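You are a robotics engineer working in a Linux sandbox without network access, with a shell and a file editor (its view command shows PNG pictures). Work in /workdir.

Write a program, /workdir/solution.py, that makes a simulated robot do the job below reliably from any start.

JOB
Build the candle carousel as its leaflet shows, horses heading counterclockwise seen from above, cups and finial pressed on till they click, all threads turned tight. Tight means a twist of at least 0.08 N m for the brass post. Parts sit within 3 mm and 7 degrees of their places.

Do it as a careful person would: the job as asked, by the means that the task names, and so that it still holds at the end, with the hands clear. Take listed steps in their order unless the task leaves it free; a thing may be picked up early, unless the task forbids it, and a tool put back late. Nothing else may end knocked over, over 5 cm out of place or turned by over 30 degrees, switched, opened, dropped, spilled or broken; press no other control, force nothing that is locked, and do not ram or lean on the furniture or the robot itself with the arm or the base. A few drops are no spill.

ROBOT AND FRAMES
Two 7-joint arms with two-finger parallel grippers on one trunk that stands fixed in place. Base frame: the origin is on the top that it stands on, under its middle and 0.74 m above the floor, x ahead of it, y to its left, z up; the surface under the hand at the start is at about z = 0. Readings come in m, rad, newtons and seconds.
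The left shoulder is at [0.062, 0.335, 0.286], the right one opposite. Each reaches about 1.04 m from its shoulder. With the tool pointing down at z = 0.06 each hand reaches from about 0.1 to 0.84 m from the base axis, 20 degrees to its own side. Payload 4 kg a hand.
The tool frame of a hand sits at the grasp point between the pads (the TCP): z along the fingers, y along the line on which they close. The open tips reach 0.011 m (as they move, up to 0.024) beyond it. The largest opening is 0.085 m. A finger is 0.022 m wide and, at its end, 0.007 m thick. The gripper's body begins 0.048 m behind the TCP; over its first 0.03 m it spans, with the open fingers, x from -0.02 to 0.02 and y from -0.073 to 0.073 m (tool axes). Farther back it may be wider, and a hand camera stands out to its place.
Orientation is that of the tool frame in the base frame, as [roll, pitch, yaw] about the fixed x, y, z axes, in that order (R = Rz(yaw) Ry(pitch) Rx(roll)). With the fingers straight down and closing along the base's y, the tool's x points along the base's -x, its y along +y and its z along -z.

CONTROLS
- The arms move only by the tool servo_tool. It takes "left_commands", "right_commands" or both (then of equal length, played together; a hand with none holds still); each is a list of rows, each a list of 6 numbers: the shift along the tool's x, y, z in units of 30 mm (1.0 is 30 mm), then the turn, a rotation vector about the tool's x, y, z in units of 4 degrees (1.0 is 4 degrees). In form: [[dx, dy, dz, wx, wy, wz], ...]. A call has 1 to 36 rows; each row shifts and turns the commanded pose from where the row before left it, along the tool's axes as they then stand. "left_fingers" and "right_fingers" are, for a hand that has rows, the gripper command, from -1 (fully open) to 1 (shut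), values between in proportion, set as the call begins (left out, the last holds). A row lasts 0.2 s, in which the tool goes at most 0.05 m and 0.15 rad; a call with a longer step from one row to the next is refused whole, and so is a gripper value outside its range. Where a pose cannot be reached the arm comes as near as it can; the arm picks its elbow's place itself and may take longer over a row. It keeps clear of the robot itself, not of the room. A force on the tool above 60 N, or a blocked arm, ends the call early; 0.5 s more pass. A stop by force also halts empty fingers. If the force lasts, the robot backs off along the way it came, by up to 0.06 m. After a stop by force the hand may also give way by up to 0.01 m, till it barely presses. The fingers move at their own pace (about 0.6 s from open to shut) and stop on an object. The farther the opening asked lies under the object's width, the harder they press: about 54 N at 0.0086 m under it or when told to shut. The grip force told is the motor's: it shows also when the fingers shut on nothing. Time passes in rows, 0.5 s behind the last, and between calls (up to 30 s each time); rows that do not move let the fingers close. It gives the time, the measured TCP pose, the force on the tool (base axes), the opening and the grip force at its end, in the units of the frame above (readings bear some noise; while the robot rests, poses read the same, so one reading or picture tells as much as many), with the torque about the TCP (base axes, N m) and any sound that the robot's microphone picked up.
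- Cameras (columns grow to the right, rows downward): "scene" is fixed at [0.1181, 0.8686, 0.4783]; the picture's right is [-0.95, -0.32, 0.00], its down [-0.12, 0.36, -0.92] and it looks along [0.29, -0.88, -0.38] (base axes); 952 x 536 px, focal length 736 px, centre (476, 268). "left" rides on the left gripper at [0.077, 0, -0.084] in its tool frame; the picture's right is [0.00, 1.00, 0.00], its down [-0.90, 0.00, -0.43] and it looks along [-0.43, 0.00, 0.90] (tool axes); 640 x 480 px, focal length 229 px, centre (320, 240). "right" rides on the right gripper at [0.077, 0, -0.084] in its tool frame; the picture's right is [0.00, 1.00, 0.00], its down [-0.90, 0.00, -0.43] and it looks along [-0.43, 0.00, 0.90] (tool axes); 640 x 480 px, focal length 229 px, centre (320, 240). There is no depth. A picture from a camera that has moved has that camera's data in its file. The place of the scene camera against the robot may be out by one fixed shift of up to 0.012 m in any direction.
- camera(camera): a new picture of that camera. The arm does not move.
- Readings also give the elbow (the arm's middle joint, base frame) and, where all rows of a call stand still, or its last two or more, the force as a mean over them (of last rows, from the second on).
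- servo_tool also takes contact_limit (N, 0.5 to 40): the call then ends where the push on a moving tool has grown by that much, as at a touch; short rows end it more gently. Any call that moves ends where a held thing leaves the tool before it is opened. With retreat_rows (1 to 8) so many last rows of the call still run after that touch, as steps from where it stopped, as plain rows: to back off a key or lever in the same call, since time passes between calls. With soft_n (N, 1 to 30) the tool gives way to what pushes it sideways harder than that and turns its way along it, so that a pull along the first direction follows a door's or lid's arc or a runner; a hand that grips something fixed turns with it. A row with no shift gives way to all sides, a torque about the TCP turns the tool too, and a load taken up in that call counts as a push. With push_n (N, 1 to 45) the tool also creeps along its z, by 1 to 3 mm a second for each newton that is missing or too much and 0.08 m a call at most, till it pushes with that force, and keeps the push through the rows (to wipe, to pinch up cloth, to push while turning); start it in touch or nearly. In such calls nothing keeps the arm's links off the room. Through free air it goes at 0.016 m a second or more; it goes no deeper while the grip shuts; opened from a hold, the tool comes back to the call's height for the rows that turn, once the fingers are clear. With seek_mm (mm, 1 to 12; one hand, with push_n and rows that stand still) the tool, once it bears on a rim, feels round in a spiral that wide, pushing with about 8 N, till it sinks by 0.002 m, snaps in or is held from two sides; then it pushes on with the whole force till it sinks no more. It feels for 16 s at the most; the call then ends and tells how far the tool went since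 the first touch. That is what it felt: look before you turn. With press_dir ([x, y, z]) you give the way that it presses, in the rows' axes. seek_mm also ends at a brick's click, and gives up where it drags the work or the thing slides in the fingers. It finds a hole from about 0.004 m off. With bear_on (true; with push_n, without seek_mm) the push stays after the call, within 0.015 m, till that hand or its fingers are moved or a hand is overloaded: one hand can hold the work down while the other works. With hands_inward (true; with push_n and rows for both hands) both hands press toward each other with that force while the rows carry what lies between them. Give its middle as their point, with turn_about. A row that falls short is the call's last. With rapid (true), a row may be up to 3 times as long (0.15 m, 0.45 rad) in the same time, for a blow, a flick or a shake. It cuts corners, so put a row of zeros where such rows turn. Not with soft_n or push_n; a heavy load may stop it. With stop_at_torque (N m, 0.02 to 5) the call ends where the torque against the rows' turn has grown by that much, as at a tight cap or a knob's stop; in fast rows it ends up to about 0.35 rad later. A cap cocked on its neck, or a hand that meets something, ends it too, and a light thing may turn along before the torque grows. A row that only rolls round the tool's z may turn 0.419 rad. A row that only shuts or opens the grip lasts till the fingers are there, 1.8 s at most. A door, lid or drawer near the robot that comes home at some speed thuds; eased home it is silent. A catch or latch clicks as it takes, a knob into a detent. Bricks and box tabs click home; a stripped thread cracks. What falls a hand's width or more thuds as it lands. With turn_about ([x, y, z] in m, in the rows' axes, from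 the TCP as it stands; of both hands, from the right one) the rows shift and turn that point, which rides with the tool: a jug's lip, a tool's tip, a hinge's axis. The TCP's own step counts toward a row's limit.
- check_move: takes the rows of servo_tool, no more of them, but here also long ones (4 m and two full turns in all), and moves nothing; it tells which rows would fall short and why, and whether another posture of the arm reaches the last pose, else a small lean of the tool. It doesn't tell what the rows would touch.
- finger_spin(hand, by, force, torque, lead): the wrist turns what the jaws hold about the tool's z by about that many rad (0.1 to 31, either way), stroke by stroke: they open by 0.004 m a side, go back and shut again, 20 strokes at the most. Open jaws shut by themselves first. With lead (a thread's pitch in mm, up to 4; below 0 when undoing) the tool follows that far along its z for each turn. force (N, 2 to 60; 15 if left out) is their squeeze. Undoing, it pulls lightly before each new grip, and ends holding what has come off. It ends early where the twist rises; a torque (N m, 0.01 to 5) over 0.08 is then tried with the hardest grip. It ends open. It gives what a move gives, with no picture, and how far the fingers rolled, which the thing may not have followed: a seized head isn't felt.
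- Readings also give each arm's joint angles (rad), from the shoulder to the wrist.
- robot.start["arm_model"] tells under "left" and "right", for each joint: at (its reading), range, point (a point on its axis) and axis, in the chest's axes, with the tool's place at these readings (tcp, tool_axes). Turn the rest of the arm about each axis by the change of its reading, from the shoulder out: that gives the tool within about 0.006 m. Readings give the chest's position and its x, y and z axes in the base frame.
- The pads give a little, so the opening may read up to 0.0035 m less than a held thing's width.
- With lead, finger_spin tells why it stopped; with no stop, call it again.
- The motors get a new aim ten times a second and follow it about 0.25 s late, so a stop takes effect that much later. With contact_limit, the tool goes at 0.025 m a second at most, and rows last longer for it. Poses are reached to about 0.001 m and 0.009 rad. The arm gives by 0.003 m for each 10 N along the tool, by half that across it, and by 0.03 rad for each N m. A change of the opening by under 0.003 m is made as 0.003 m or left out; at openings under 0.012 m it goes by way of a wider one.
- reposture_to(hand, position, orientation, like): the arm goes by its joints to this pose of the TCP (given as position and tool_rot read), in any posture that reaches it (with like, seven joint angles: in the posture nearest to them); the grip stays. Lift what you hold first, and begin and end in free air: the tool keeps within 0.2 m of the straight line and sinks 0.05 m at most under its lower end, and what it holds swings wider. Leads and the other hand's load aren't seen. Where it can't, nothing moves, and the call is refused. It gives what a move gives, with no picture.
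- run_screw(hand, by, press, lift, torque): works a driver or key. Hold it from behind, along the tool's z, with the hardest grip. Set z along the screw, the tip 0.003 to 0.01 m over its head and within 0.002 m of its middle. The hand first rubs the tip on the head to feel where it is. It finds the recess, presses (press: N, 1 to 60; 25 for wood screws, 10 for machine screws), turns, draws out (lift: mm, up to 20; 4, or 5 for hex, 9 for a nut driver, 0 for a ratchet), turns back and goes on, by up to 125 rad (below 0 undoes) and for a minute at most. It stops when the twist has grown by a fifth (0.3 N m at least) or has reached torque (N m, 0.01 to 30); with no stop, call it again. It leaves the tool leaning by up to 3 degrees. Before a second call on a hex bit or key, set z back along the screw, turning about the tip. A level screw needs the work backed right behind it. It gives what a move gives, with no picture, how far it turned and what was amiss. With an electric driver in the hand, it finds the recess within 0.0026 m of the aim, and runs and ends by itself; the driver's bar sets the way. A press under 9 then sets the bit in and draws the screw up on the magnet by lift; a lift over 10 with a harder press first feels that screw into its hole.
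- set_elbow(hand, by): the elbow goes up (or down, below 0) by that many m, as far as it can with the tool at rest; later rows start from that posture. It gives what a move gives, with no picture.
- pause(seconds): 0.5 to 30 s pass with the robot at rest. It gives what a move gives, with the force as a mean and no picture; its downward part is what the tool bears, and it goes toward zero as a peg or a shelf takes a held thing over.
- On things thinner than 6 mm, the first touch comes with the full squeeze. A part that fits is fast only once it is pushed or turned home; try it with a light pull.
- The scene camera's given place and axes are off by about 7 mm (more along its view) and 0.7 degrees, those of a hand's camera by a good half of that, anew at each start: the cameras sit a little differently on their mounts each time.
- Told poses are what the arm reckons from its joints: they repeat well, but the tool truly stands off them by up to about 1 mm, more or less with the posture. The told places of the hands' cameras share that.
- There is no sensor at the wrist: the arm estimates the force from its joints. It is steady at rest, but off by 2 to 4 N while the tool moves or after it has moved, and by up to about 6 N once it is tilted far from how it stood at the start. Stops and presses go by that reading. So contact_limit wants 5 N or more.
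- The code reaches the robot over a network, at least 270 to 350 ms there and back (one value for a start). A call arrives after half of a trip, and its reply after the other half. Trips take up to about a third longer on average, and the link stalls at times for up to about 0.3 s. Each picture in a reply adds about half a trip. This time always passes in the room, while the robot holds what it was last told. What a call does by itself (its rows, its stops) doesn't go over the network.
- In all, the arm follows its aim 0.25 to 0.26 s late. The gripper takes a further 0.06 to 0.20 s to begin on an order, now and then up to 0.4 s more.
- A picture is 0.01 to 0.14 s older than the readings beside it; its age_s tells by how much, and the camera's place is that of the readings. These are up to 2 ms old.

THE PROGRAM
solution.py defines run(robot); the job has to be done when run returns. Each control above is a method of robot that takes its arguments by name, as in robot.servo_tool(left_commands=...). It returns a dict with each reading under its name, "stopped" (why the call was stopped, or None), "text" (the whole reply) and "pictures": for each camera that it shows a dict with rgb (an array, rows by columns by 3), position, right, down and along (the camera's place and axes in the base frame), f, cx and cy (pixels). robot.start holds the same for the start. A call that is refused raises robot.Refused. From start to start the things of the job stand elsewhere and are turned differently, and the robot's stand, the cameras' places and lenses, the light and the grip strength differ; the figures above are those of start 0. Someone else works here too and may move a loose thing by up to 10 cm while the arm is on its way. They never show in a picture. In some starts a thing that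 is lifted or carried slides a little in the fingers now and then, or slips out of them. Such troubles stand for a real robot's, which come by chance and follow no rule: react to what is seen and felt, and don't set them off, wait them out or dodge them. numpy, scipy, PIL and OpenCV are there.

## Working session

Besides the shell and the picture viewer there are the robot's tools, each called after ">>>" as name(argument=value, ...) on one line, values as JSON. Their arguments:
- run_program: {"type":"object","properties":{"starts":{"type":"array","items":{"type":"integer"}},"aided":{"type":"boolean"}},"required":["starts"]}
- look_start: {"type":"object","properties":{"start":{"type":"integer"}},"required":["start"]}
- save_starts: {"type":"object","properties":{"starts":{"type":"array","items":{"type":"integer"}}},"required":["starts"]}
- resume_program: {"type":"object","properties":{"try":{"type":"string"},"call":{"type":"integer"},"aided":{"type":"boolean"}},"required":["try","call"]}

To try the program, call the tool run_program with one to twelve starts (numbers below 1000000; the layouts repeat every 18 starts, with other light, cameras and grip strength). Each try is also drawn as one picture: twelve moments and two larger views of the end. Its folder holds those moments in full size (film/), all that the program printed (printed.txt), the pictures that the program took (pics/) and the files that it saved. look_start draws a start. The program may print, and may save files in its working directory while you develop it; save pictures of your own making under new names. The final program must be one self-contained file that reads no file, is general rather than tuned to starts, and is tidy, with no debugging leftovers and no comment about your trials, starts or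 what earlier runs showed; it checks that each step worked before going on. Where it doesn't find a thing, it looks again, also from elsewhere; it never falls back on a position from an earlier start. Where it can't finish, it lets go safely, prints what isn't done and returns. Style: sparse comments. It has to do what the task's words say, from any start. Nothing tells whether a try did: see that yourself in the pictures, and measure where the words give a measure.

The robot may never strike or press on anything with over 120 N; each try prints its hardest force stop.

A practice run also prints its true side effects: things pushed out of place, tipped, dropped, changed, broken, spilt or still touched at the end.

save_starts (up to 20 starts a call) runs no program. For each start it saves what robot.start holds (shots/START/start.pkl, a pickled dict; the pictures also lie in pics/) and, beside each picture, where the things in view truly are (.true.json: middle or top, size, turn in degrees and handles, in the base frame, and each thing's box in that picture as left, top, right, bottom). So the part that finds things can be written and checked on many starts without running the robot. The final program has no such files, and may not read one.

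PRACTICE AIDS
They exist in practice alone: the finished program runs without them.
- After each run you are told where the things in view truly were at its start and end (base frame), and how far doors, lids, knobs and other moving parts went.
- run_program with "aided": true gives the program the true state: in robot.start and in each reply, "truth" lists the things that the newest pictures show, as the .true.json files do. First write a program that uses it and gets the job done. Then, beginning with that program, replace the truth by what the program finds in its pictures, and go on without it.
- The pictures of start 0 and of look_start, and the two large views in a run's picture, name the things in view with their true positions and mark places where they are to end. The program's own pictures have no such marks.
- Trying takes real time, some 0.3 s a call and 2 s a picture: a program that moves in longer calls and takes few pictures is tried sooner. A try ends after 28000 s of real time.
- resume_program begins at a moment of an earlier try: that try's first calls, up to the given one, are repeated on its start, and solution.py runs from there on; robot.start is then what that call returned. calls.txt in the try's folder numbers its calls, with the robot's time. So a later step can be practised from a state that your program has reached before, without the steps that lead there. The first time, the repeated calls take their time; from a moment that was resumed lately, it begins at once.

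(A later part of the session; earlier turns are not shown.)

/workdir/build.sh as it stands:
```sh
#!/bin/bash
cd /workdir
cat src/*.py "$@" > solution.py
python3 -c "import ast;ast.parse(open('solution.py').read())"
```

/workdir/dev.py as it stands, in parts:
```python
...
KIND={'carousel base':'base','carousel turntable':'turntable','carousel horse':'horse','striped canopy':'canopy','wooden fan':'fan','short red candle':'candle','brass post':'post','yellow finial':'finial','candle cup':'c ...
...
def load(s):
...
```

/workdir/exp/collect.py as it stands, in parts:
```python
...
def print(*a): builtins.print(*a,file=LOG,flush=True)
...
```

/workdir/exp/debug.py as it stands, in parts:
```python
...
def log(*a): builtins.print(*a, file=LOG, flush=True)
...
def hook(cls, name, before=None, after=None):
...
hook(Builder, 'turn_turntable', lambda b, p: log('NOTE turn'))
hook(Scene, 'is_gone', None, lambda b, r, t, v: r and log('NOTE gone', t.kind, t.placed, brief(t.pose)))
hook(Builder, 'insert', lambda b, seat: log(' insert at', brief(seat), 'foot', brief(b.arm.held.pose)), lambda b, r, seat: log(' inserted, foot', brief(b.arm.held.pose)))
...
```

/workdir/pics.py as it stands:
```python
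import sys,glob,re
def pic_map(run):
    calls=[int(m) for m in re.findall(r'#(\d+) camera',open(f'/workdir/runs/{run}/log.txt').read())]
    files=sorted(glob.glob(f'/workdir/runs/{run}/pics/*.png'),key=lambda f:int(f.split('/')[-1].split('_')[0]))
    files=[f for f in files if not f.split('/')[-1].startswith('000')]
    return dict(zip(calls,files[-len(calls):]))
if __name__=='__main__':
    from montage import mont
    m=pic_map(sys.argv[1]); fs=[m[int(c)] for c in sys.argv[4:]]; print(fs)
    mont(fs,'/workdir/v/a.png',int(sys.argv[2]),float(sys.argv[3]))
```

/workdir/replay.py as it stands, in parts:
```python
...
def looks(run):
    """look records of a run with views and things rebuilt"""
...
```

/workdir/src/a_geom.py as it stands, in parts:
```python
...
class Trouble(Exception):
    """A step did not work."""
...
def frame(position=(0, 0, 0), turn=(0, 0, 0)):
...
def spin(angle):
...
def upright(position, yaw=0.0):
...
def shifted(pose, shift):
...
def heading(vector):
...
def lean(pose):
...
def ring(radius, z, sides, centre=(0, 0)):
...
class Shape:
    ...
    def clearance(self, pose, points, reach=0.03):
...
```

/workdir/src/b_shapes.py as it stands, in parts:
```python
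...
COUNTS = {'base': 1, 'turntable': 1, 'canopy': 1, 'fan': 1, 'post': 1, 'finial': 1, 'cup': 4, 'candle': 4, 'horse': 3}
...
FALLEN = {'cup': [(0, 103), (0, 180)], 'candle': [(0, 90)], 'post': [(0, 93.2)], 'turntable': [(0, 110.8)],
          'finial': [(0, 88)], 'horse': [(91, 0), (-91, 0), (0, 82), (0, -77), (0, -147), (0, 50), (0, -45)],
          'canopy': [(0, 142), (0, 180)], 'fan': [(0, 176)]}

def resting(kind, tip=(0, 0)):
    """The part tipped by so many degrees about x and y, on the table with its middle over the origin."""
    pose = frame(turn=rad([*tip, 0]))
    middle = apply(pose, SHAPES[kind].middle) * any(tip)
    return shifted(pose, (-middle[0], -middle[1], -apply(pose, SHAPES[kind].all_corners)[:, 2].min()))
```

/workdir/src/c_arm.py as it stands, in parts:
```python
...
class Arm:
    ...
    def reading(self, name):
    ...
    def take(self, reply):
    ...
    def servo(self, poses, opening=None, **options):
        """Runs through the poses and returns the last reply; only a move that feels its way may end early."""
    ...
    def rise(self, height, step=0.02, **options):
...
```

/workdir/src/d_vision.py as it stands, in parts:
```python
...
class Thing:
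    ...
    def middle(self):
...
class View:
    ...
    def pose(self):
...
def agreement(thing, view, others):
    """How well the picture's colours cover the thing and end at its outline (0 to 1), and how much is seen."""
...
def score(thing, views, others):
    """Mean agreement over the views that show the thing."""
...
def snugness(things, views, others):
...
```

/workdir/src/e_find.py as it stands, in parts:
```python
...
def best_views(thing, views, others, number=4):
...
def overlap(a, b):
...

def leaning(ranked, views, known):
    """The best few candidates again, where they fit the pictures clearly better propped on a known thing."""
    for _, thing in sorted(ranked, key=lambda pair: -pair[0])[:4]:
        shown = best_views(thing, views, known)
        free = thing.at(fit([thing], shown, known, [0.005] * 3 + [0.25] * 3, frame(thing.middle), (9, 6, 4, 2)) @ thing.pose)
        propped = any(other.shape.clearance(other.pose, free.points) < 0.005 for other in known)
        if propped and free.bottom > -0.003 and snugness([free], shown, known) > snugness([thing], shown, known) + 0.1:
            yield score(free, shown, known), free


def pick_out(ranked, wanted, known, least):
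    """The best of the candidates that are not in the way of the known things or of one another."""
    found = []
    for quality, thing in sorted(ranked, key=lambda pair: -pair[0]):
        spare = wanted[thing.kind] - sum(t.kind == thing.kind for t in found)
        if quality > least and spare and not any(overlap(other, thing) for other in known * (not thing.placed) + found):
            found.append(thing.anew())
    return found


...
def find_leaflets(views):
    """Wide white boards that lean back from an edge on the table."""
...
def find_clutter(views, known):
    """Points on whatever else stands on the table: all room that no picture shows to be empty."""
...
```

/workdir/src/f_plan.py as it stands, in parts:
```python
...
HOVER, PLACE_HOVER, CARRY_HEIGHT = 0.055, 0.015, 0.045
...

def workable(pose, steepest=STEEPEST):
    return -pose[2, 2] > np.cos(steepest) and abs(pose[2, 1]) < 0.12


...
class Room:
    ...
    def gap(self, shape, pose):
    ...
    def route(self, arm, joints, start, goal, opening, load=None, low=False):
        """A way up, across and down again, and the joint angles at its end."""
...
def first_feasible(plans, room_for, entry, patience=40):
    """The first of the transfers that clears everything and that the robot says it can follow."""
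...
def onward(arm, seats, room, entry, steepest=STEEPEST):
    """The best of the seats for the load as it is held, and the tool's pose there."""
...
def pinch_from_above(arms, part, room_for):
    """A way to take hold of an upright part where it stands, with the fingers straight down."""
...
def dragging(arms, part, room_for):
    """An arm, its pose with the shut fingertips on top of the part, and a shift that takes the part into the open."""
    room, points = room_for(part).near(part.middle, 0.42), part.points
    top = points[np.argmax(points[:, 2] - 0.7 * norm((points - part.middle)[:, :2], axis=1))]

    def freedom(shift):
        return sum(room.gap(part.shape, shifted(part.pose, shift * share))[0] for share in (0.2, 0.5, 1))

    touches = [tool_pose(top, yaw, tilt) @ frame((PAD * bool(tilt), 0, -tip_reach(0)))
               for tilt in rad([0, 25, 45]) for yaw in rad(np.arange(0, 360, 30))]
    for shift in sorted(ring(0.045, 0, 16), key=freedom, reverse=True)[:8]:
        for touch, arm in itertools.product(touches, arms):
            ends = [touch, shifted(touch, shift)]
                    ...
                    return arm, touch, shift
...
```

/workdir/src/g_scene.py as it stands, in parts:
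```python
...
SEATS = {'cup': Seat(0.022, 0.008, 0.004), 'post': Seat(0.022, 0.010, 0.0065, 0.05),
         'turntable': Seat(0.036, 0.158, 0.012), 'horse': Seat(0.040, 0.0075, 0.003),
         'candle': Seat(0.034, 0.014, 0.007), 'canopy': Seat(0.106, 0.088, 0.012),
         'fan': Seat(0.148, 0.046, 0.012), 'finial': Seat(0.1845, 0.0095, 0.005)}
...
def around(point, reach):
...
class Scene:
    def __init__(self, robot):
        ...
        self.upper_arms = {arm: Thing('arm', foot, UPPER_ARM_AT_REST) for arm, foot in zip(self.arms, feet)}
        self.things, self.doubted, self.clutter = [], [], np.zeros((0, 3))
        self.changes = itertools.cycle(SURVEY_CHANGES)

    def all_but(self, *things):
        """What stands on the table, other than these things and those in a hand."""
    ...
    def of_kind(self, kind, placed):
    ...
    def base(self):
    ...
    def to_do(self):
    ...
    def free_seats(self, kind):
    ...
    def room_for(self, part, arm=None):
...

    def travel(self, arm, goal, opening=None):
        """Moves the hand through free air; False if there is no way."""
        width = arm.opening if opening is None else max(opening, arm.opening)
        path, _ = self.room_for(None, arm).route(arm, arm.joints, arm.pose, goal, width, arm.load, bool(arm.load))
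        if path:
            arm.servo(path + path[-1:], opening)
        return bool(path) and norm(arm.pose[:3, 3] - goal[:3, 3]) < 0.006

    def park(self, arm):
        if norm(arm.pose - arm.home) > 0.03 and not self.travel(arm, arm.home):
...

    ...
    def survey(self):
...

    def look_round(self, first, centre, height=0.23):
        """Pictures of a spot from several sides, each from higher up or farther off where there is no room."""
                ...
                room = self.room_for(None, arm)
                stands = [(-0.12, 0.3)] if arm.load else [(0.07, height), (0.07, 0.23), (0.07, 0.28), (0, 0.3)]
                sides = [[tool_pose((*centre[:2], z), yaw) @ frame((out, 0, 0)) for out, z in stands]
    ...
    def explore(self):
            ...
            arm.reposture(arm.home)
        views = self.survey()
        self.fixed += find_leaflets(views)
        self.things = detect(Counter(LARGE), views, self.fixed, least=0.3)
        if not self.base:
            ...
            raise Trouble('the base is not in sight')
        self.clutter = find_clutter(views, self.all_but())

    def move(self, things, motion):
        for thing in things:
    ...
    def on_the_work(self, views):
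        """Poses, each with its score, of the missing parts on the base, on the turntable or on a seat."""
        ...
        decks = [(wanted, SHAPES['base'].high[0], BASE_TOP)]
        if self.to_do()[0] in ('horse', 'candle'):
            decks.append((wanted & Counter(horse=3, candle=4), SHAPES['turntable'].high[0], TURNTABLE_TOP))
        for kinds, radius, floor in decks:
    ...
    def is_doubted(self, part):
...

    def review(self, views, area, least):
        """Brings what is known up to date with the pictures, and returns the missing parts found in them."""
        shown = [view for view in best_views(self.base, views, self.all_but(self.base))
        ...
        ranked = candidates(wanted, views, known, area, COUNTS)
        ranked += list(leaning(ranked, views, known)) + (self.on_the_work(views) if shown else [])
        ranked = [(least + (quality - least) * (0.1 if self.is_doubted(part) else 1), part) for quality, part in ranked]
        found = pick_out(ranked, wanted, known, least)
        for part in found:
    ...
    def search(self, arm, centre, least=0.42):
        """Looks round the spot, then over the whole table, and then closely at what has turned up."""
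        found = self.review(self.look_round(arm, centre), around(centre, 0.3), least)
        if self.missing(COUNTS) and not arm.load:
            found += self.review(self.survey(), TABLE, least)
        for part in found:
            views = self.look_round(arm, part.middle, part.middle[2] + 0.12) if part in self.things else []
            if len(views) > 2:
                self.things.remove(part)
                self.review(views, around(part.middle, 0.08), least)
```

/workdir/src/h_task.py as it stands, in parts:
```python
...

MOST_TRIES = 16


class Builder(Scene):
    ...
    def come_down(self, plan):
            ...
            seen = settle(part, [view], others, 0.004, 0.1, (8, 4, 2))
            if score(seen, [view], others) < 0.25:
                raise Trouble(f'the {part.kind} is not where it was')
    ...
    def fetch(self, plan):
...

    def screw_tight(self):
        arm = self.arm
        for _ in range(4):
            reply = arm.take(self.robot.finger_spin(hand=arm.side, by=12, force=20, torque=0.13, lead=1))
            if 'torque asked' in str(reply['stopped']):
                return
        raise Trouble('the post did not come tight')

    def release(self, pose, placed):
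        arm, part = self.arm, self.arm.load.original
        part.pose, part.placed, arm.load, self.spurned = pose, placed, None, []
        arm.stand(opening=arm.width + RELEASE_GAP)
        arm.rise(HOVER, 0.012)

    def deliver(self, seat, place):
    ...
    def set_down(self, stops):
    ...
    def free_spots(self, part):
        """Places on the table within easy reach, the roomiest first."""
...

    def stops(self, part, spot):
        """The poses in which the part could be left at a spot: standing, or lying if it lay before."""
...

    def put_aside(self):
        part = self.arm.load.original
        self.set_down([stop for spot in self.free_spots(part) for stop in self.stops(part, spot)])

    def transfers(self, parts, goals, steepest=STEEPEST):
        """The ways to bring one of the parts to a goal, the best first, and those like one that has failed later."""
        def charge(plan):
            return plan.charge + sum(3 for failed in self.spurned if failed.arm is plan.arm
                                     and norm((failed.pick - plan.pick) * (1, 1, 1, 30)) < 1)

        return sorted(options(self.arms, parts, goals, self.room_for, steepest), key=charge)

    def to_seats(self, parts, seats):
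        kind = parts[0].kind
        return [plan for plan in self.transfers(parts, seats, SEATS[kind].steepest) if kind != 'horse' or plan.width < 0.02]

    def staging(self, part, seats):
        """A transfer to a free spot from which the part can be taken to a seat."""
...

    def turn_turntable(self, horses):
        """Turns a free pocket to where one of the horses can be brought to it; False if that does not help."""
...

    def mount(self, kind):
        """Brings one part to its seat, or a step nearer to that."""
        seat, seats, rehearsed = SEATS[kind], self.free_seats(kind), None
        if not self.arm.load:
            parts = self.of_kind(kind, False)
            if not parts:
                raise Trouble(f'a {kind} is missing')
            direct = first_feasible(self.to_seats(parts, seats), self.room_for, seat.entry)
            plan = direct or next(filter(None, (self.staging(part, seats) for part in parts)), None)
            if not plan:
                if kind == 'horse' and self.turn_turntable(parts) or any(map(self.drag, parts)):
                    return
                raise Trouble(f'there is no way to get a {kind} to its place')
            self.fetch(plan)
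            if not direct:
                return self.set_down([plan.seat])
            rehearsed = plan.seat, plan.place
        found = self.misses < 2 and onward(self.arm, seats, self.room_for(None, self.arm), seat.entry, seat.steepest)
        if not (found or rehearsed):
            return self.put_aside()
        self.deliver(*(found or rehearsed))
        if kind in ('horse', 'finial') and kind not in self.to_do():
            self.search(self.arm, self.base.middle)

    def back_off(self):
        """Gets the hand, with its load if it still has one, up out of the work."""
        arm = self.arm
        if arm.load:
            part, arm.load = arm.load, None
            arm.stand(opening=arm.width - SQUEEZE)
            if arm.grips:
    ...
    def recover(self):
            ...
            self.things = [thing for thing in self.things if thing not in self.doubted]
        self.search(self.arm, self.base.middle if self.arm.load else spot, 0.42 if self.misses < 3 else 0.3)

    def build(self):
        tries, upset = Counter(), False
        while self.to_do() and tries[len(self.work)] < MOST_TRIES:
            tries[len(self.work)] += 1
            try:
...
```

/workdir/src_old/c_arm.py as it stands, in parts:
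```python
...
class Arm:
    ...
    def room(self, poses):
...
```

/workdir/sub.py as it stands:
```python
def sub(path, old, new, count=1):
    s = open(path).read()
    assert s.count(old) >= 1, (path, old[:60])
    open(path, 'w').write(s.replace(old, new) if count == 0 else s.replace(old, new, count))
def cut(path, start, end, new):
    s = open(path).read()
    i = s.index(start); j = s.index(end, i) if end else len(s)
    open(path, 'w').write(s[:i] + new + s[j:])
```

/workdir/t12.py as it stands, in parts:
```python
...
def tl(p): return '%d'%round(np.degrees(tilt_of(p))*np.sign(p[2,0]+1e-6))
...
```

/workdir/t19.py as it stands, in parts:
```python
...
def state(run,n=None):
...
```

```bash
cd /workdir && cp -r src src_v3 && python3 - <<'E'
from sub import sub, cut
G,H,F='src/g_scene.py','src/h_task.py','src/f_plan.py'
# travel
cut(G,'    def travel(self','    def park(self','''    def travel(self, arm, goal, opening=None):
        """Moves the hand through free air; False if there is no way."""
        width = arm.opening if opening is None else opening
        path, _ = self.room_for(None, arm).route(arm, arm.joints, arm.pose, goal, width, arm.load, bool(arm.load))
        if path:
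            arm.servo(path + path[-1:], opening)
        return bool(path) and norm(arm.pose[:3, 3] - goal[:3, 3]) < 0.012 and norm(arm.reading('ft_force')) < 14

''')
# decoys
sub(G,"        self.things, self.doubted, self.clutter = [], [], np.zeros((0, 3))\n",
 "        self.things, self.doubted, self.clutter = [], [], np.zeros((0, 3))\n        self.first_things, self.first_views = [], []\n")
sub(G,"        views = self.survey()\n        self.fixed += find_leaflets(views)\n","        self.first_views = self.survey()\n        views = list(self.first_views)\n        self.fixed += find_leaflets(views)\n")
sub(G,"        self.clutter = find_clutter(views, self.all_but())\n","        self.clutter = find_clutter(views, self.all_but())\n        self.first_things = [thing.at(thing.pose) for thing in self.all_but()]\n")
sub(G,"    def review(self, views, area, least):\n",'''    def is_decoy(self, part):
        """Whether something like the fallen part lay there from the outset, while all of its kind were elsewhere."""
        things = self.first_things
        if (lean(part.pose) < 0.1 or sum(thing.kind == part.kind for thing in things) < COUNTS[part.kind]
                or any(overlap(thing, part) for thing in things)):
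            return False
        shown = best_views(part, self.first_views, things)
        return bool(shown) and score(part, shown, things) > 0.25

    def review(self, views, area, least, guesses=()):
''')
sub(G,'''        ranked += list(leaning(ranked, views, known)) + (self.on_the_work(views) if shown else [])
        ranked = [(least + (quality - least) * (0.1 if self.is_doubted(part) else 1), part) for quality, part in ranked]
''','''        ranked += [(score(guess, best_views(guess, views, known) or views, known), guess) for guess in guesses]
        ranked += list(leaning(ranked, views, known)) + (self.on_the_work(views) if shown else [])
        ranked = [(least + (quality - least) * (0.1 if self.is_doubted(part) else 1), part) for quality, part in ranked
                  if quality > least and not self.is_decoy(part)]
''')
sub(G,"self.review(views, around(part.middle, 0.08), least)","self.review(views, around(part.middle, 0.08), least, [part])")
# looks from low down
sub(G,"    def look_round(self, first, centre, height=0.23):","    def look_round(self, first, centre, stand=(0.07, 0.23)):")
sub(G,"[(0.07, height), (0.07, 0.23), (0.07, 0.28), (0, 0.3)]","[stand, (0.07, 0.23), (0.07, 0.28), (0, 0.3)]")
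sub(G,"self.look_round(arm, part.middle, part.middle[2] + 0.12)","self.look_round(arm, part.middle, (0.07, part.middle[2] + 0.12))")
sub(G,'''        found = self.review(self.look_round(arm, centre), around(centre, 0.3), least)
''','''        under_canopy = self.of_kind('canopy', True) and norm(centre - self.base.middle) < 0.01
        views = self.look_round(arm, centre, (0.14, 0.14) if under_canopy else (0.07, 0.23))
        found = self.review(views, around(centre, 0.3), least)
''')
sub(G,"        if self.to_do()[0] in ('horse', 'candle'):\n","        if self.to_do()[0] in ('horse', 'candle'):\n")
# hover check
sub(H,"            if score(seen, [view], others) < 0.25:","            if max(score(thing, [view], others) for thing in (part, seen)) < 0.25:")
# screwing
cut(H,'    def screw_tight(self):','    def release(self','''    def screw_tight(self):
        """Starts the thread under a light push, so that it holds the post while the fingers take a new grip."""
        arm = self.arm
        arm.servo([arm.pose @ spin(angle) for angle in np.clip(np.arange(-2, 10) * 0.1, 0, 0.8)], push_n=5)
        for _ in range(4):
            reply = arm.take(self.robot.finger_spin(hand=arm.side, by=12, force=20, torque=0.13, lead=1))
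            if 'torque asked' in str(reply['stopped']):
                return
            if arm.opening < arm.width - 0.005:
                break
        raise Trouble('the post did not come tight')

''')
cut(H,'    def stops(self, part, spot):','    def transfers(self','''    def put_aside(self):
        part = self.arm.load.original
        tips = [(0, 0)] + STEADY[part.kind] * bool(lean(part.pose) > 0.1)
        self.set_down([stop for spot in self.free_spots(part) for stop in stops_at(spot, part.kind, tips)])

    def take_off(self, part):
        """Lifts a part off the post again, to get at what is under it."""
        plan = pinch_from_above(self.arms, part, self.room_for)
        if not plan:
            raise Trouble(f'there is no way to lift the {part.kind} off')
        self.fetch(plan)
        part.placed = False
        self.arm.rise(SEATS[part.kind].entry + PLACE_HOVER - HOVER, 0.01)

''')
cut(H,'    def staging(self, part, seats):','    def turn_turntable(self','''    def staging(self, part, seats=None):
        """A transfer to a free spot from which the part can be taken to a seat or, without seats, be stood up."""
        kind, lying = part.kind, STEADY[part.kind] * bool(lean(part.pose) > 0.1)
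        for spot in self.free_spots(part):
            stops = stops_at(spot, kind, [(0, 0)] + lying * (kind != 'horse') if seats else lying)
            there = stops and self.transfers([part], stops)
            left = [part.at(stop) for stop in stops if any(plan.seat is stop for plan in there)]
            on = left and (self.to_seats(left, seats) if seats else self.transfers(left, stops_at(spot, kind, [(0, 0)])))
            both = [([plan for plan in there if plan.seat is stop], [plan for plan in on if plan.part.pose is stop])
                    for stop in stops]
            for first, second in sorted(filter(all, both), key=lambda pair: pair[0][0].charge + pair[1][0].charge)[:4]:
                plan = (first_feasible(second, self.room_for, SEATS[kind].entry if seats else 0, 6)
                        and first_feasible(first, self.room_for, 0, 10))
                if plan:
                    return plan
        return None

''')
cut(H,'    def mount(self, kind):','    def back_off(self','''    def mount(self, kind):
        """Brings one part to its seat, or a step nearer to that."""
        seat, seats, rehearsed = SEATS[kind], self.free_seats(kind), None
        covers = [part for name in COVERS.get(kind, ()) for part in self.of_kind(name, True)]
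        if covers and not self.arm.load:
            self.take_off(covers[0])
        if self.arm.load and self.arm.load.kind != kind:
            return self.put_aside()
        if not self.arm.load:
            parts = self.of_kind(kind, False)
            if not parts:
                raise Trouble(f'a {kind} is missing')
            direct = first_feasible(self.to_seats(parts, seats), self.room_for, seat.entry)
            plan = direct or next(filter(None, (self.staging(part, goals) for goals in (seats, None) for part in parts)), None)
            if not plan:
                if kind == 'horse' and self.turn_turntable(parts) or any(map(self.drag, parts)):
                    return
                raise Trouble(f'there is no way to get a {kind} to its place')
            self.fetch(plan)
            if not direct:
                return self.set_down([plan.seat])
            rehearsed = plan.seat, plan.place
        found = self.misses < 2 and onward(self.arm, seats, self.room_for(None, self.arm), seat.entry, seat.steepest)
        if not (found or rehearsed):
            return self.put_aside()
        self.deliver(*(found or rehearsed))
        if kind in ('horse', 'canopy', 'fan', 'finial') and kind not in self.to_do():
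            self.search(self.arm, self.base.middle)

''')
sub(H,"MOST_TRIES = 16\n","MOST_TRIES = 16\nCOVERS = {'horse': ('fan', 'canopy'), 'candle': ('fan',)}\n")
sub(H,"        while self.to_do() and tries[len(self.work)] < MOST_TRIES:\n","        while self.to_do() and tries[len(self.work)] < MOST_TRIES and not self.of_kind('finial', True):\n")
sub('src/b_shapes.py',"\n\n\ndef resting(","\nSTEADY = {kind: tips[:4 if kind == 'horse' else 1] for kind, tips in FALLEN.items()}\n\n\ndef resting(")
sub(F,"def workable(pose",'''def stops_at(spot, kind, tips):
    """The poses in which a part, tipped in one of these ways, could be left at a spot."""
    return [upright((*spot, 0), yaw) @ resting(kind, tip) for tip in tips
            for yaw in rad(np.arange(0, 360, 30 if kind == 'horse' or any(tip) else 360))]


def workable(pose''')
cut(F,"    def freedom(shift):","    touches = [",'''    def freedom(shift):
        gaps = [room.gap(part.shape, shifted(part.pose, shift * share))[0] for share in (0.2, 0.4, 0.6, 0.8, 1, 1, 1)]
        return np.minimum(gaps, 0.03).mean() + 3 * min(*gaps, 0) - 0.03 * norm(part.middle + shift)

''')
sub(F,"sorted(ring(0.045, 0, 16), key=freedom, reverse=True)[:8]","sorted([*ring(0.045, 0, 16), *ring(0.08, 0, 16)], key=freedom, reverse=True)[:12]")
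E
export OMP_NUM_THREADS=1 OPENBLAS_NUM_THREADS=1; cat > t24.py <<'E'
from t19 import *
for run,n,kind in (('023_start67',238,'post'),('023_start68',331,'horse'),('023_start60',443,'candle'),('023_start38',328,'horse')):
    b=state(run,n); part=b.of_kind(kind,False)[0]; t0=time.time()
    def drag(p):
        f=dragging(b.arms,p,b.room_for); b.out.append(f'DRAG {np.round(f[2],3)} tilt {tl(f[1])}' if f else 'nodrag'); raise Trouble('x')
    b.drag=drag; b.turn_turntable=lambda p:False
    try:
        for _ in range(4):
            if not part.placed: b.mount(kind); b.park(b.arm)
    except Trouble as e: b.out.append(str(e))
    print(run,b.out,'%.0fs'%(time.time()-t0),flush=True)
E
python3 t24.py
```

```text
023_start67 ['pos l-13 STAGE[0.13 0.46]-13', 'pos l-43 STAGE[0.2 0.5]50', 'pos l0>0'] 5s
023_start68 ['hor r1W STAGE[0.18 0.07]1', 'hor r51WS STAGE[0.16 0.08]-40', 'hor l-30>-30'] 13s
023_start60 ['DRAG [-0.074 -0.031  0.   ] tilt 0', 'x'] 152s
023_start38 ['DRAG [-0.074 -0.031  0.   ] tilt 0', 'x'] 6s
```

```bash
cd /workdir && export OMP_NUM_THREADS=1 OPENBLAS_NUM_THREADS=1; python3 - <<'E'
from sub import sub
sub('src/h_task.py',"        self.search(self.arm, self.base.middle if self.arm.load else spot, 0.42 if self.misses < 3 else 0.3)",
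"        elsewhere = self.arm.load or norm(spot - self.arm.home[:3, 3]) < 0.01\n        self.search(self.arm, self.base.middle if elsewhere else spot, 0.42 if self.misses < 3 else 0.3)")
E
cat > t25.py <<'E'
# replay searches: groups of consecutive tour looks, with a part missing
from replay import *
from t19 import state
def groups(run):
    L=looks(run); lines=open(f'runs/{run}/log.txt').read().split('\n'); cur=[]
    for l in lines:
        if ' camera ' in l and l.startswith('  #'):
            n=int(l.split()[0][1:])
            if L[n]['caller']=='tour': cur.append(L[n])
        if l.startswith(' review') or l.startswith(' found'):
            if l.startswith(' review') and cur: yield cur
            cur=[]
if __name__=='__main__':
  run,kind=sys.argv[1:3]; lo,hi=map(int,sys.argv[3:5]); b=state(run); keep=[]
  for g in groups(run):
    if not lo<=g[0]['n']<=hi or len(g)>8: continue
    views=[build(e)[0] for e in g]; things=build(g[0])[1]
    T=[t for e in g for t in e['truth'] if KIND.get(t['name'])==kind and t['tilt']>10]
    if not T: continue
    T=T[0]; b.things=[t for t in things if not(t.kind==kind and norm(t.middle-T['centre'])<.03)]; t0=time.time()
    f=b.review(views,around(np.array(T['centre']),.15),.42)
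    print(g[0]['n'],len(g),'true',T['centre'],T['yaw'],T['tilt'],'d %.2f'%norm(views[0].pose[:3,3]-T['centre']),[(np.round(t.middle,3).tolist(),round(np.degrees(heading(t.pose[:3,0]))),round(np.degrees(lean(t.pose))),round(score(t,best_views(t,views,b.all_but(t)),b.all_but(t)),2),round(snugness([t],best_views(t,views,b.all_but(t)),b.all_but(t)),2)) for t in f],'%.0fs'%(time.time()-t0),flush=True)
E
python3 t25.py 023_start38 horse 190 600; python3 pics.py 023_start38 4 0.6 345 347 349 351
```

```text
206 4 true [0.266, 0.075, 0.046] 88.0 47 d 0.34 [] 32s
276 4 true [0.263, 0.086, 0.029] 114.0 91 d 0.36 [([0.262, 0.086, 0.029], 114, 91, 0.72, 0.72)] 27s
289 4 true [0.263, 0.086, 0.029] 114.0 91 d 0.36 [([0.263, 0.086, 0.029], 115, 91, 0.71, 0.71)] 33s
335 4 true [0.221, 0.087, 0.022] 107.0 64 d 0.33 [([0.221, 0.087, 0.021], 108, 66, 0.67, 0.7)] 19s
345 4 true [0.221, 0.087, 0.022] 107.0 64 d 0.25 [] 21s
355 4 true [0.221, 0.087, 0.022] 107.0 64 d 0.46 [] 6s
405 4 true [0.221, 0.087, 0.022] 107.0 64 d 0.46 [] 6s
453 4 true [0.221, 0.087, 0.022] 107.0 64 d 0.46 [] 6s
503 4 true [0.221, 0.087, 0.022] 107.0 64 d 0.46 [] 6s
551 4 true [0.221, 0.087, 0.022] 107.0 64 d 0.25 [] 21s
561 4 true [0.221, 0.087, 0.022] 107.0 64 d 0.46 [] 6s
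['/workdir/runs/023_start38/pics/393_left.png', '/workdir/runs/023_start38/pics/395_left.png', '/workdir/runs/023_start38/pics/398_left.png', '/workdir/runs/023_start38/pics/400_left.png']
```

View /workdir/v/a.png

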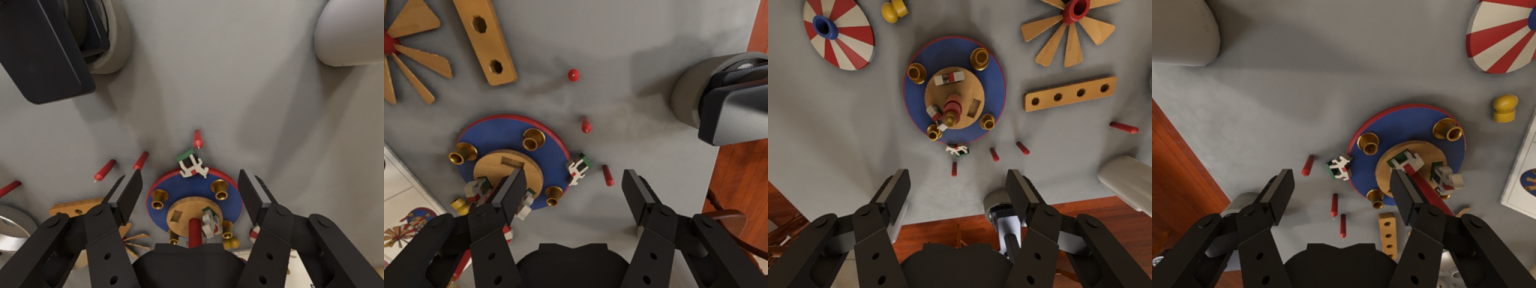

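```bash
cd /workdir && export OMP_NUM_THREADS=1 OPENBLAS_NUM_THREADS=1; python3 - <<'E'
from sub import sub,cut
cut('src/e_find.py','def leaning(','def pick_out(','''def leaning(ranked, views, known):
    """The best few candidates again, where they fit the pictures clearly better propped on a known thing."""
    def propped(thing, gap):
        return any(other.shape.clearance(other.pose, thing.points) < gap for other in known)

    best = [thing for _, thing in sorted(ranked, key=lambda pair: -pair[0])[:6] if propped(thing, 0.012)]
    for thing in best[:4]:
        shown = best_views(thing, views, known)
        tipped = [thing.at(frame(thing.middle, turn) @ frame(-thing.middle) @ thing.pose)
                  for turn in [(0, 0, 0), *ring(0.35, 0, 8), *ring(0.7, 0, 8)]]
        tipped = [guess.at(shifted(guess.pose, UP * (thing.bottom - guess.bottom))) for guess in tipped]
        for guess in sorted(tipped, key=lambda guess: -score(guess, shown, known))[:3]:
            free = guess.at(fit([guess], shown, known, [0.005] * 3 + [0.25] * 3, frame(guess.middle), (9, 6, 4, 2)) @ guess.pose)
            if (propped(free, 0.005) and free.bottom > -0.003
                    and snugness([free], shown, known) > snugness([thing], shown, known) + 0.1):
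                yield score(free, shown, known), free


''')
E
sed -i 's/if not lo<=g\[0\]\[.n.\]<=hi or len(g)>8: continue/if not lo<=g[0]["n"]<=hi or len(g)>8 or norm(g[0]["tool"][:2,3]-(.31,.58))<.1: continue/' t25.py; python3 t25.py 023_start38 horse 190 600
```

```text
206 4 true [0.266, 0.075, 0.046] 88.0 47 d 0.34 [([0.268, 0.075, 0.043], 86, 53, 0.66, 0.65)] 45s
276 4 true [0.263, 0.086, 0.029] 114.0 91 d 0.36 [([0.262, 0.086, 0.029], 114, 91, 0.72, 0.72)] 35s
289 4 true [0.263, 0.086, 0.029] 114.0 91 d 0.36 [([0.263, 0.086, 0.029], 115, 91, 0.71, 0.71)] 41s
335 4 true [0.221, 0.087, 0.022] 107.0 64 d 0.33 [([0.221, 0.087, 0.022], 108, 64, 0.68, 0.69)] 28s
345 4 true [0.221, 0.087, 0.022] 107.0 64 d 0.25 [([0.221, 0.089, 0.02], 108, 66, 0.63, 0.49)] 29s
551 4 true [0.221, 0.087, 0.022] 107.0 64 d 0.25 [([0.222, 0.087, 0.022], 107, 65, 0.69, 0.68)] 28s
```

```bash
cd /workdir
python3 - <<'E'
from sub import sub
sub('exp/debug.py',"hook(Scene, 'is_gone', None,","""def gone_scores(b, t, views):
    if t.placed:
        others = b.all_but(t); V = best_views(t, views, others)
        log(' check', t.kind, len(b.work), [[tuple(np.round(agreement(t.at(p), v, others), 2).tolist()) for v in V] for p in (t.pose, t.pose @ spin(PI))[:1 + (t.kind == 'horse')]])
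hook(Scene, 'is_gone', gone_scores,""")
E
./build.sh exp/debug.py
```

```text
(no output)
```

>>> run_program(starts=[18,21,33,34,35,29,28], aided=true)

```text
start 18: the program ran to its end; ended at 1339 s after 456 calls; force stops 0; side effects: none; picture: runs/027_start18/film.png
truly, at the start (base frame, m): carousel base middle [0.333, -0.03, 0.016], turned -90.0 degrees; carousel turntable middle [0.392, 0.383, 0.067], turned -85.0 degrees; carousel horse middle [0.115, 0.107, 0.029], turned -131.0 degrees; carousel horse middle [0.259, 0.245, 0.029], turned 148.0 degrees; carousel horse middle [0.174, 0.248, 0.029], turned -86.0 degrees; striped canopy middle [0.387, 0.197, 0.021], turned 53.0 degrees; wooden fan middle [0.433, -0.255, 0.013], turned -80.0 degrees; short red candle middle [0.262, 0.138, 0.027], turned 148.0 degrees; short red candle middle [0.478, 0.018, 0.027], turned -32.0 degrees; short red candle middle [0.196, -0.068, 0.027], turned -175.0 degrees; short red candle middle [0.159, -0.06, 0.027], turned 72.0 degrees; brass post middle [0.502, 0.236, 0.086], turned 25.0 degrees; yellow finial middle [0.496, -0.045, 0.012], turned 75.0 degrees; candle cup middle [0.135, -0.005, 0.013], turned 162.0 degrees; candle cup middle [0.164, -0.183, 0.013], turned -58.0 degrees; candle cup middle [0.206, -0.272, 0.013], turned -134.0 degrees
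truly, at the end (base frame, m): carousel base middle [0.327, -0.034, 0.016], turned -89.0 degrees; carousel turntable middle [0.326, -0.035, 0.103], turned -146.0 degrees; carousel horse middle [0.304, -0.003, 0.069], turned -146.0 degrees; carousel horse middle [0.366, -0.033, 0.069], turned 94.0 degrees; carousel horse middle [0.31, -0.07, 0.069], turned -27.0 degrees; striped canopy middle [0.326, -0.035, 0.127], turned -73.0 degrees; wooden fan middle [0.326, -0.035, 0.161], turned -15.0 degrees; short red candle middle [0.386, 0.026, 0.061], turned 74.0 degrees; short red candle middle [0.267, 0.024, 0.061], turned -108.0 degrees; short red candle middle [0.268, -0.095, 0.061], turned 43.0 degrees; short red candle middle [0.387, -0.093, 0.061], turned -1.0 degrees; yellow finial middle [0.327, -0.034, 0.205], turned -74.0 degrees; candle cup middle [0.387, -0.093, 0.035], turned -63.0 degrees; candle cup middle [0.267, 0.024, 0.035], turned -117.0 degrees; candle cup middle [0.385, 0.026, 0.035], turned -89.0 degrees; candle cup middle [0.268, -0.095, 0.035], turned 14.0 degrees
Trouble: the horse does not go in
The carousel is built.

start 21: the program ran to its end; ended at 1227 s after 436 calls; force stops 0; side effects: none; picture: runs/027_start21/film.png
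truly, at the start (base frame, m): carousel base middle [0.333, 0.07, 0.016], turned -90.0 degrees; carousel turntable middle [0.313, 0.304, 0.067], turned 85.0 degrees; carousel horse middle [0.357, 0.415, 0.029], turned 130.0 degrees; carousel horse middle [0.505, 0.389, 0.029], turned -43.0 degrees; carousel horse middle [0.251, 0.449, 0.029], turned -75.0 degrees; striped canopy middle [0.451, 0.267, 0.021], turned 1.0 degrees; wooden fan middle [0.433, -0.155, 0.013], turned -80.0 degrees; short red candle middle [0.089, 0.007, 0.027], turned -168.0 degrees; short red candle middle [0.198, -0.059, 0.027], turned 14.0 degrees; short red candle middle [0.23, -0.101, 0.027], turned -21.0 degrees; brass post middle [0.449, 0.365, 0.086], turned 0.0 degrees; yellow finial middle [0.486, 0.134, 0.012], turned -28.0 degrees; candle cup middle [0.129, 0.083, 0.013], turned 35.0 degrees; candle cup middle [0.482, 0.004, 0.013], turned 177.0 degrees; candle cup middle [0.206, -0.231, 0.013], turned -99.0 degrees; candle block middle [0.296, -0.165, 0.008], turned -90.0 degrees
truly, at the end (base frame, m): carousel base middle [0.33, 0.069, 0.016], turned -90.0 degrees; carousel turntable middle [0.33, 0.069, 0.103], turned 16.0 degrees; carousel horse middle [0.292, 0.079, 0.069], turned -105.0 degrees; carousel horse middle [0.34, 0.032, 0.069], turned 15.0 degrees; carousel horse middle [0.357, 0.097, 0.069], turned 135.0 degrees; striped canopy middle [0.329, 0.07, 0.127], turned 75.0 degrees; wooden fan middle [0.33, 0.069, 0.161], turned -165.0 degrees; short red candle middle [0.271, 0.129, 0.061], turned -78.0 degrees; short red candle middle [0.27, 0.01, 0.061], turned -136.0 degrees; short red candle middle [0.39, 0.128, 0.061], turned -6.0 degrees; short red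 candle middle [0.389, 0.009, 0.061], turned 45.0 degrees; yellow finial middle [0.33, 0.069, 0.205], turned -60.0 degrees; candle cup middle [0.271, 0.129, 0.035], turned -174.0 degrees; candle cup middle [0.27, 0.01, 0.035], turned 176.0 degrees; candle cup middle [0.389, 0.01, 0.035], turned -18.0 degrees; candle cup middle [0.389, 0.128, 0.035], turned -146.0 degrees
The carousel is built.

start 33: the program ran to its end; ended at 2408 s after 695 calls; force stops 0; side effects: none; picture: runs/027_start33/film.png
truly, at the start (base frame, m): carousel base middle [0.364, -0.016, 0.016], turned -92.0 degrees; carousel turntable middle [0.176, 0.175, 0.067], turned -89.0 degrees; carousel horse middle [0.068, 0.146, 0.029], turned -12.0 degrees; carousel horse middle [0.593, 0.322, 0.029], turned -141.0 degrees; carousel horse middle [0.244, 0.411, 0.029], turned -3.0 degrees; striped canopy middle [0.371, 0.227, 0.021], turned 30.0 degrees; wooden fan middle [0.433, -0.255, 0.013], turned -80.0 degrees; short red candle middle [0.26, 0.152, 0.027], turned 29.0 degrees; short red candle middle [0.227, -0.063, 0.027], turned -136.0 degrees; short red candle middle [0.278, -0.388, 0.027], turned 170.0 degrees; brass post middle [0.524, 0.282, 0.086], turned 39.0 degrees; yellow finial middle [0.491, 0.208, 0.012], turned 147.0 degrees; candle cup middle [0.201, -0.174, 0.013], turned 161.0 degrees; candle cup middle [0.071, -0.146, 0.013], turned 69.0 degrees; candle cup middle [0.182, -0.083, 0.013], turned -168.0 degrees; candle cup middle [0.22, -0.326, 0.013], turned -105.0 degrees
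truly, at the end (base frame, m): carousel base middle [0.364, -0.014, 0.016], turned -96.0 degrees; carousel turntable middle [0.364, -0.014, 0.103], turned -16.0 degrees; carousel horse middle [0.402, -0.004, 0.069], turned 104.0 degrees; carousel horse middle [0.337, 0.014, 0.072], turned -134.0 degrees; carousel horse middle [0.353, -0.051, 0.069], turned -17.0 degrees; striped canopy middle [0.371, 0.227, 0.021], turned 30.0 degrees; wooden fan middle [0.433, -0.255, 0.013], turned -80.0 degrees; short red candle middle [0.26, 0.152, 0.027], turned 29.0 degrees; short red candle middle [0.182, 0.053, 0.027], turned 149.0 degrees; short red candle middle [0.227, -0.063, 0.027], turned -136.0 degrees; short red candle middle [0.278, -0.388, 0.027], turned 170.0 degrees; brass post middle [0.364, -0.014, 0.108], turned -119.0 degrees; yellow finial middle [0.491, 0.208, 0.012], turned 147.0 degrees; candle cup middle [0.417, -0.079, 0.035], turned 96.0 degrees; candle cup middle [0.311, 0.051, 0.035], turned 5.0 degrees; candle cup middle [0.429, 0.039, 0.035], turned -126.0 degrees
Trouble: the horse does not go in
Trouble: the horse does not go in
Trouble: the horse is not to be seen in its place
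Trouble: the horse is not in the fingers
Trouble: the horse is not in the fingers
Trouble: the horse is not in the fingers
Trouble: the horse is not in the fingers
Trouble: the horse is not in the fingers
Trouble: the horse is not in the fingers
Not done: horse, candle, canopy, fan, finial

start 34: the program ran to its end; ended at 1194 s after 433 calls; force stops 0; side effects: none; picture: runs/027_start34/film.png
truly, at the start (base frame, m): carousel base middle [0.333, -0.03, 0.016], turned -90.0 degrees; carousel turntable middle [0.328, 0.21, 0.067], turned -83.0 degrees; carousel horse middle [0.464, 0.396, 0.029], turned -49.0 degrees; carousel horse middle [0.539, 0.314, 0.029], turned -37.0 degrees; carousel horse middle [0.41, 0.344, 0.029], turned -100.0 degrees; striped canopy middle [0.475, 0.153, 0.021], turned -92.0 degrees; wooden fan middle [0.433, -0.255, 0.013], turned -80.0 degrees; short red candle middle [0.149, -0.3, 0.027], turned 150.0 degrees; short red candle middle [0.229, -0.311, 0.027], turned 57.0 degrees; short red candle middle [0.235, -0.38, 0.027], turned -78.0 degrees; short red candle middle [0.142, -0.345, 0.027], turned 78.0 degrees; brass post middle [0.473, 0.284, 0.086], turned -31.0 degrees; yellow finial middle [0.471, 0.032, 0.02], turned 22.0 degrees; candle cup middle [0.509, -0.047, 0.013], turned 92.0 degrees; candle cup middle [0.146, -0.155, 0.013], turned -128.0 degrees; candle cup middle [0.155, -0.04, 0.013], turned -87.0 degrees
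truly, at the end (base frame, m): carousel base middle [0.331, -0.025, 0.016], turned -94.0 degrees; carousel turntable middle [0.331, -0.026, 0.103], turned -93.0 degrees; carousel horse middle [0.293, -0.024, 0.069], turned -94.0 degrees; carousel horse middle [0.349, -0.061, 0.069], turned 27.0 degrees; carousel horse middle [0.353, 0.007, 0.069], turned 146.0 degrees; striped canopy middle [0.331, -0.026, 0.127], turned 176.0 degrees; wooden fan middle [0.331, -0.026, 0.161], turned 26.0 degrees; short red candle middle [0.386, -0.089, 0.061], turned 71.0 degrees; short red candle middle [0.277, 0.038, 0.061], turned -23.0 degrees; short red candle middle [0.268, -0.08, 0.061], turned 7.0 degrees; short red candle middle [0.395, 0.03, 0.061], turned 74.0 degrees; brass post middle [0.331, -0.025, 0.108], turned 178.0 degrees; yellow finial middle [0.331, -0.025, 0.205], turned -134.0 degrees; candle cup middle [0.386, -0.089, 0.035], turned -140.0 degrees; candle cup middle [0.267, -0.08, 0.035], turned -103.0 degrees; candle cup middle [0.276, 0.038, 0.035], turned -91.0 degrees
The carousel is built.

start 35: the program ran to its end; ended at 1247 s after 464 calls; force stops 0; side effects: none; picture: runs/027_start35/film.png
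truly, at the start (base frame, m): carousel base middle [0.333, 0.17, 0.016], turned -90.0 degrees; carousel turntable middle [0.22, 0.396, 0.067], turned -79.0 degrees; carousel horse middle [0.254, 0.604, 0.029], turned -38.0 degrees; carousel horse middle [0.336, 0.464, 0.029], turned -94.0 degrees; carousel horse middle [0.469, 0.52, 0.029], turned -131.0 degrees; striped canopy middle [0.483, 0.35, 0.021], turned -90.0 degrees; wooden fan middle [0.429, -0.059, 0.013], turned -87.0 degrees; short red candle middle [0.105, 0.243, 0.027], turned 162.0 degrees; short red candle middle [0.128, 0.069, 0.027], turned -69.0 degrees; short red candle middle [0.236, 0.011, 0.027], turned 179.0 degrees; brass post middle [0.544, 0.447, 0.086], turned -29.0 degrees; yellow finial middle [0.346, 0.403, 0.012], turned -173.0 degrees; candle cup middle [0.51, 0.194, 0.013], turned 65.0 degrees; candle cup middle [0.131, -0.119, 0.013], turned -129.0 degrees; candle cup middle [0.176, 0.087, 0.013], turned 66.0 degrees; candle block middle [0.296, -0.065, 0.008], turned -90.0 degrees
truly, at the end (base frame, m): carousel base middle [0.337, 0.168, 0.016], turned -105.0 degrees; carousel turntable middle [0.337, 0.168, 0.103], turned -15.0 degrees; carousel horse middle [0.327, 0.131, 0.069], turned -15.0 degrees; carousel horse middle [0.374, 0.179, 0.069], turned 104.0 degrees; carousel horse middle [0.309, 0.196, 0.069], turned -135.0 degrees; striped canopy middle [0.336, 0.168, 0.127], turned 165.0 degrees; wooden fan middle [0.337, 0.168, 0.161], turned 165.0 degrees; short red candle middle [0.295, 0.24, 0.061], turned -4.0 degrees; short red candle middle [0.379, 0.095, 0.061], turned 34.0 degrees; short red candle middle [0.264, 0.126, 0.061], turned 126.0 degrees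; short red candle middle [0.41, 0.21, 0.061], turned 179.0 degrees; brass post middle [0.337, 0.168, 0.108], turned 171.0 degrees; yellow finial middle [0.337, 0.168, 0.205], turned -135.0 degrees; candle cup middle [0.264, 0.126, 0.035], turned -26.0 degrees; candle cup middle [0.295, 0.241, 0.035], turned -80.0 degrees; candle cup middle [0.379, 0.095, 0.035], turned 96.0 degrees
The carousel is built.

start 29: the program ran to its end; ended at 1418 s after 500 calls; force stops 0; side effects: none; picture: runs/027_start29/film.png
truly, at the start (base frame, m): carousel base middle [0.357, -0.033, 0.016], turned 91.0 degrees; carousel turntable middle [0.285, 0.188, 0.067], turned -44.0 degrees; carousel horse middle [0.52, 0.277, 0.029], turned 7.0 degrees; carousel horse middle [0.301, 0.341, 0.029], turned -169.0 degrees; carousel horse middle [0.084, 0.052, 0.029], turned 132.0 degrees; striped canopy middle [0.474, 0.151, 0.021], turned -88.0 degrees; wooden fan middle [0.416, -0.257, 0.013], turned -83.0 degrees; short red candle middle [0.116, -0.029, 0.027], turned 125.0 degrees; short red candle middle [0.19, -0.135, 0.027], turned 106.0 degrees; short red candle middle [0.227, -0.159, 0.027], turned 176.0 degrees; short red candle middle [0.188, -0.269, 0.027], turned -10.0 degrees; brass post middle [0.425, 0.332, 0.086], turned 5.0 degrees; yellow finial middle [0.41, 0.251, 0.012], turned -12.0 degrees; candle cup middle [0.105, -0.242, 0.013], turned 37.0 degrees; candle cup middle [0.142, 0.029, 0.013], turned -77.0 degrees; candle cup middle [0.176, -0.364, 0.013], turned 21.0 degrees
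truly, at the end (base frame, m): carousel base middle [0.356, -0.033, 0.016], turned 89.0 degrees; carousel turntable middle [0.356, -0.033, 0.103], turned 132.0 degrees; carousel horse middle [0.385, -0.007, 0.069], turned 133.0 degrees; carousel horse middle [0.319, -0.021, 0.069], turned -108.0 degrees; carousel horse middle [0.364, -0.071, 0.069], turned 13.0 degrees; striped canopy middle [0.356, -0.033, 0.127], turned -61.0 degrees; wooden fan middle [0.356, -0.034, 0.161], turned -136.0 degrees; short red candle middle [0.416, 0.025, 0.061], turned 139.0 degrees; short red candle middle [0.298, 0.027, 0.061], turned 30.0 degrees; short red candle middle [0.415, -0.094, 0.061], turned -12.0 degrees; yellow finial middle [0.356, -0.033, 0.205], turned 162.0 degrees; candle cup middle [0.416, 0.025, 0.035], turned -61.0 degrees; candle cup middle [0.414, -0.093, 0.035], turned -8.0 degrees; candle cup middle [0.297, 0.027, 0.035], turned 177.0 degrees; candle cup middle [0.295, -0.092, 0.035], turned -94.0 degrees; steel tower middle [0.443, -0.545, 0.066], turned -90.0 degrees
Trouble: the horse slipped out
The carousel is built.

start 28: the program ran to its end; ended at 1280 s after 455 calls; force stops 0; side effects: none; picture: runs/027_start28/film.png
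truly, at the start (base frame, m): carousel base middle [0.321, 0.066, 0.016], turned -90.0 degrees; carousel turntable middle [0.249, 0.292, 0.067], turned 122.0 degrees; carousel horse middle [0.162, 0.151, 0.029], turned -125.0 degrees; carousel horse middle [0.317, 0.444, 0.029], turned 81.0 degrees; carousel horse middle [0.563, 0.402, 0.029], turned -162.0 degrees; striped canopy middle [0.483, 0.25, 0.021], turned -90.0 degrees; wooden fan middle [0.433, -0.155, 0.013], turned -80.0 degrees; short red candle middle [0.183, 0.006, 0.027], turned 155.0 degrees; short red candle middle [0.513, 0.068, 0.027], turned -107.0 degrees; short red candle middle [0.109, -0.191, 0.027], turned 175.0 degrees; short red candle middle [0.13, 0.03, 0.027], turned 103.0 degrees; brass post middle [0.503, 0.367, 0.086], turned 5.0 degrees; yellow finial middle [0.414, 0.369, 0.012], turned 11.0 degrees; candle cup middle [0.108, -0.049, 0.013], turned -144.0 degrees; candle cup middle [0.229, -0.124, 0.013], turned -124.0 degrees; candle cup middle [0.189, -0.27, 0.013], turned -46.0 degrees
truly, at the end (base frame, m): carousel base middle [0.321, 0.066, 0.016], turned -92.0 degrees; carousel turntable middle [0.321, 0.066, 0.103], turned 56.0 degrees; carousel horse middle [0.286, 0.048, 0.069], turned -63.0 degrees; carousel horse middle [0.324, 0.105, 0.069], turned 177.0 degrees; carousel horse middle [0.353, 0.044, 0.069], turned 57.0 degrees; striped canopy middle [0.321, 0.066, 0.127], turned 13.0 degrees; wooden fan middle [0.32, 0.065, 0.161], turned 118.0 degrees; short red candle middle [0.378, 0.004, 0.061], turned 72.0 degrees; short red candle middle [0.264, 0.128, 0.061], turned 158.0 degrees; short red candle middle [0.382, 0.122, 0.061], turned 26.0 degrees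; yellow finial middle [0.321, 0.066, 0.205], turned -62.0 degrees; candle cup middle [0.264, 0.128, 0.035], turned 36.0 degrees; candle cup middle [0.259, 0.009, 0.035], turned 98.0 degrees; candle cup middle [0.383, 0.122, 0.035], turned -2.0 degrees; candle cup middle [0.377, 0.004, 0.035], turned -74.0 degrees; fountain base middle [0.333, -0.63, 0.054], turned -90.0 degrees
Trouble: the canopy slipped out
The carousel is built.
```

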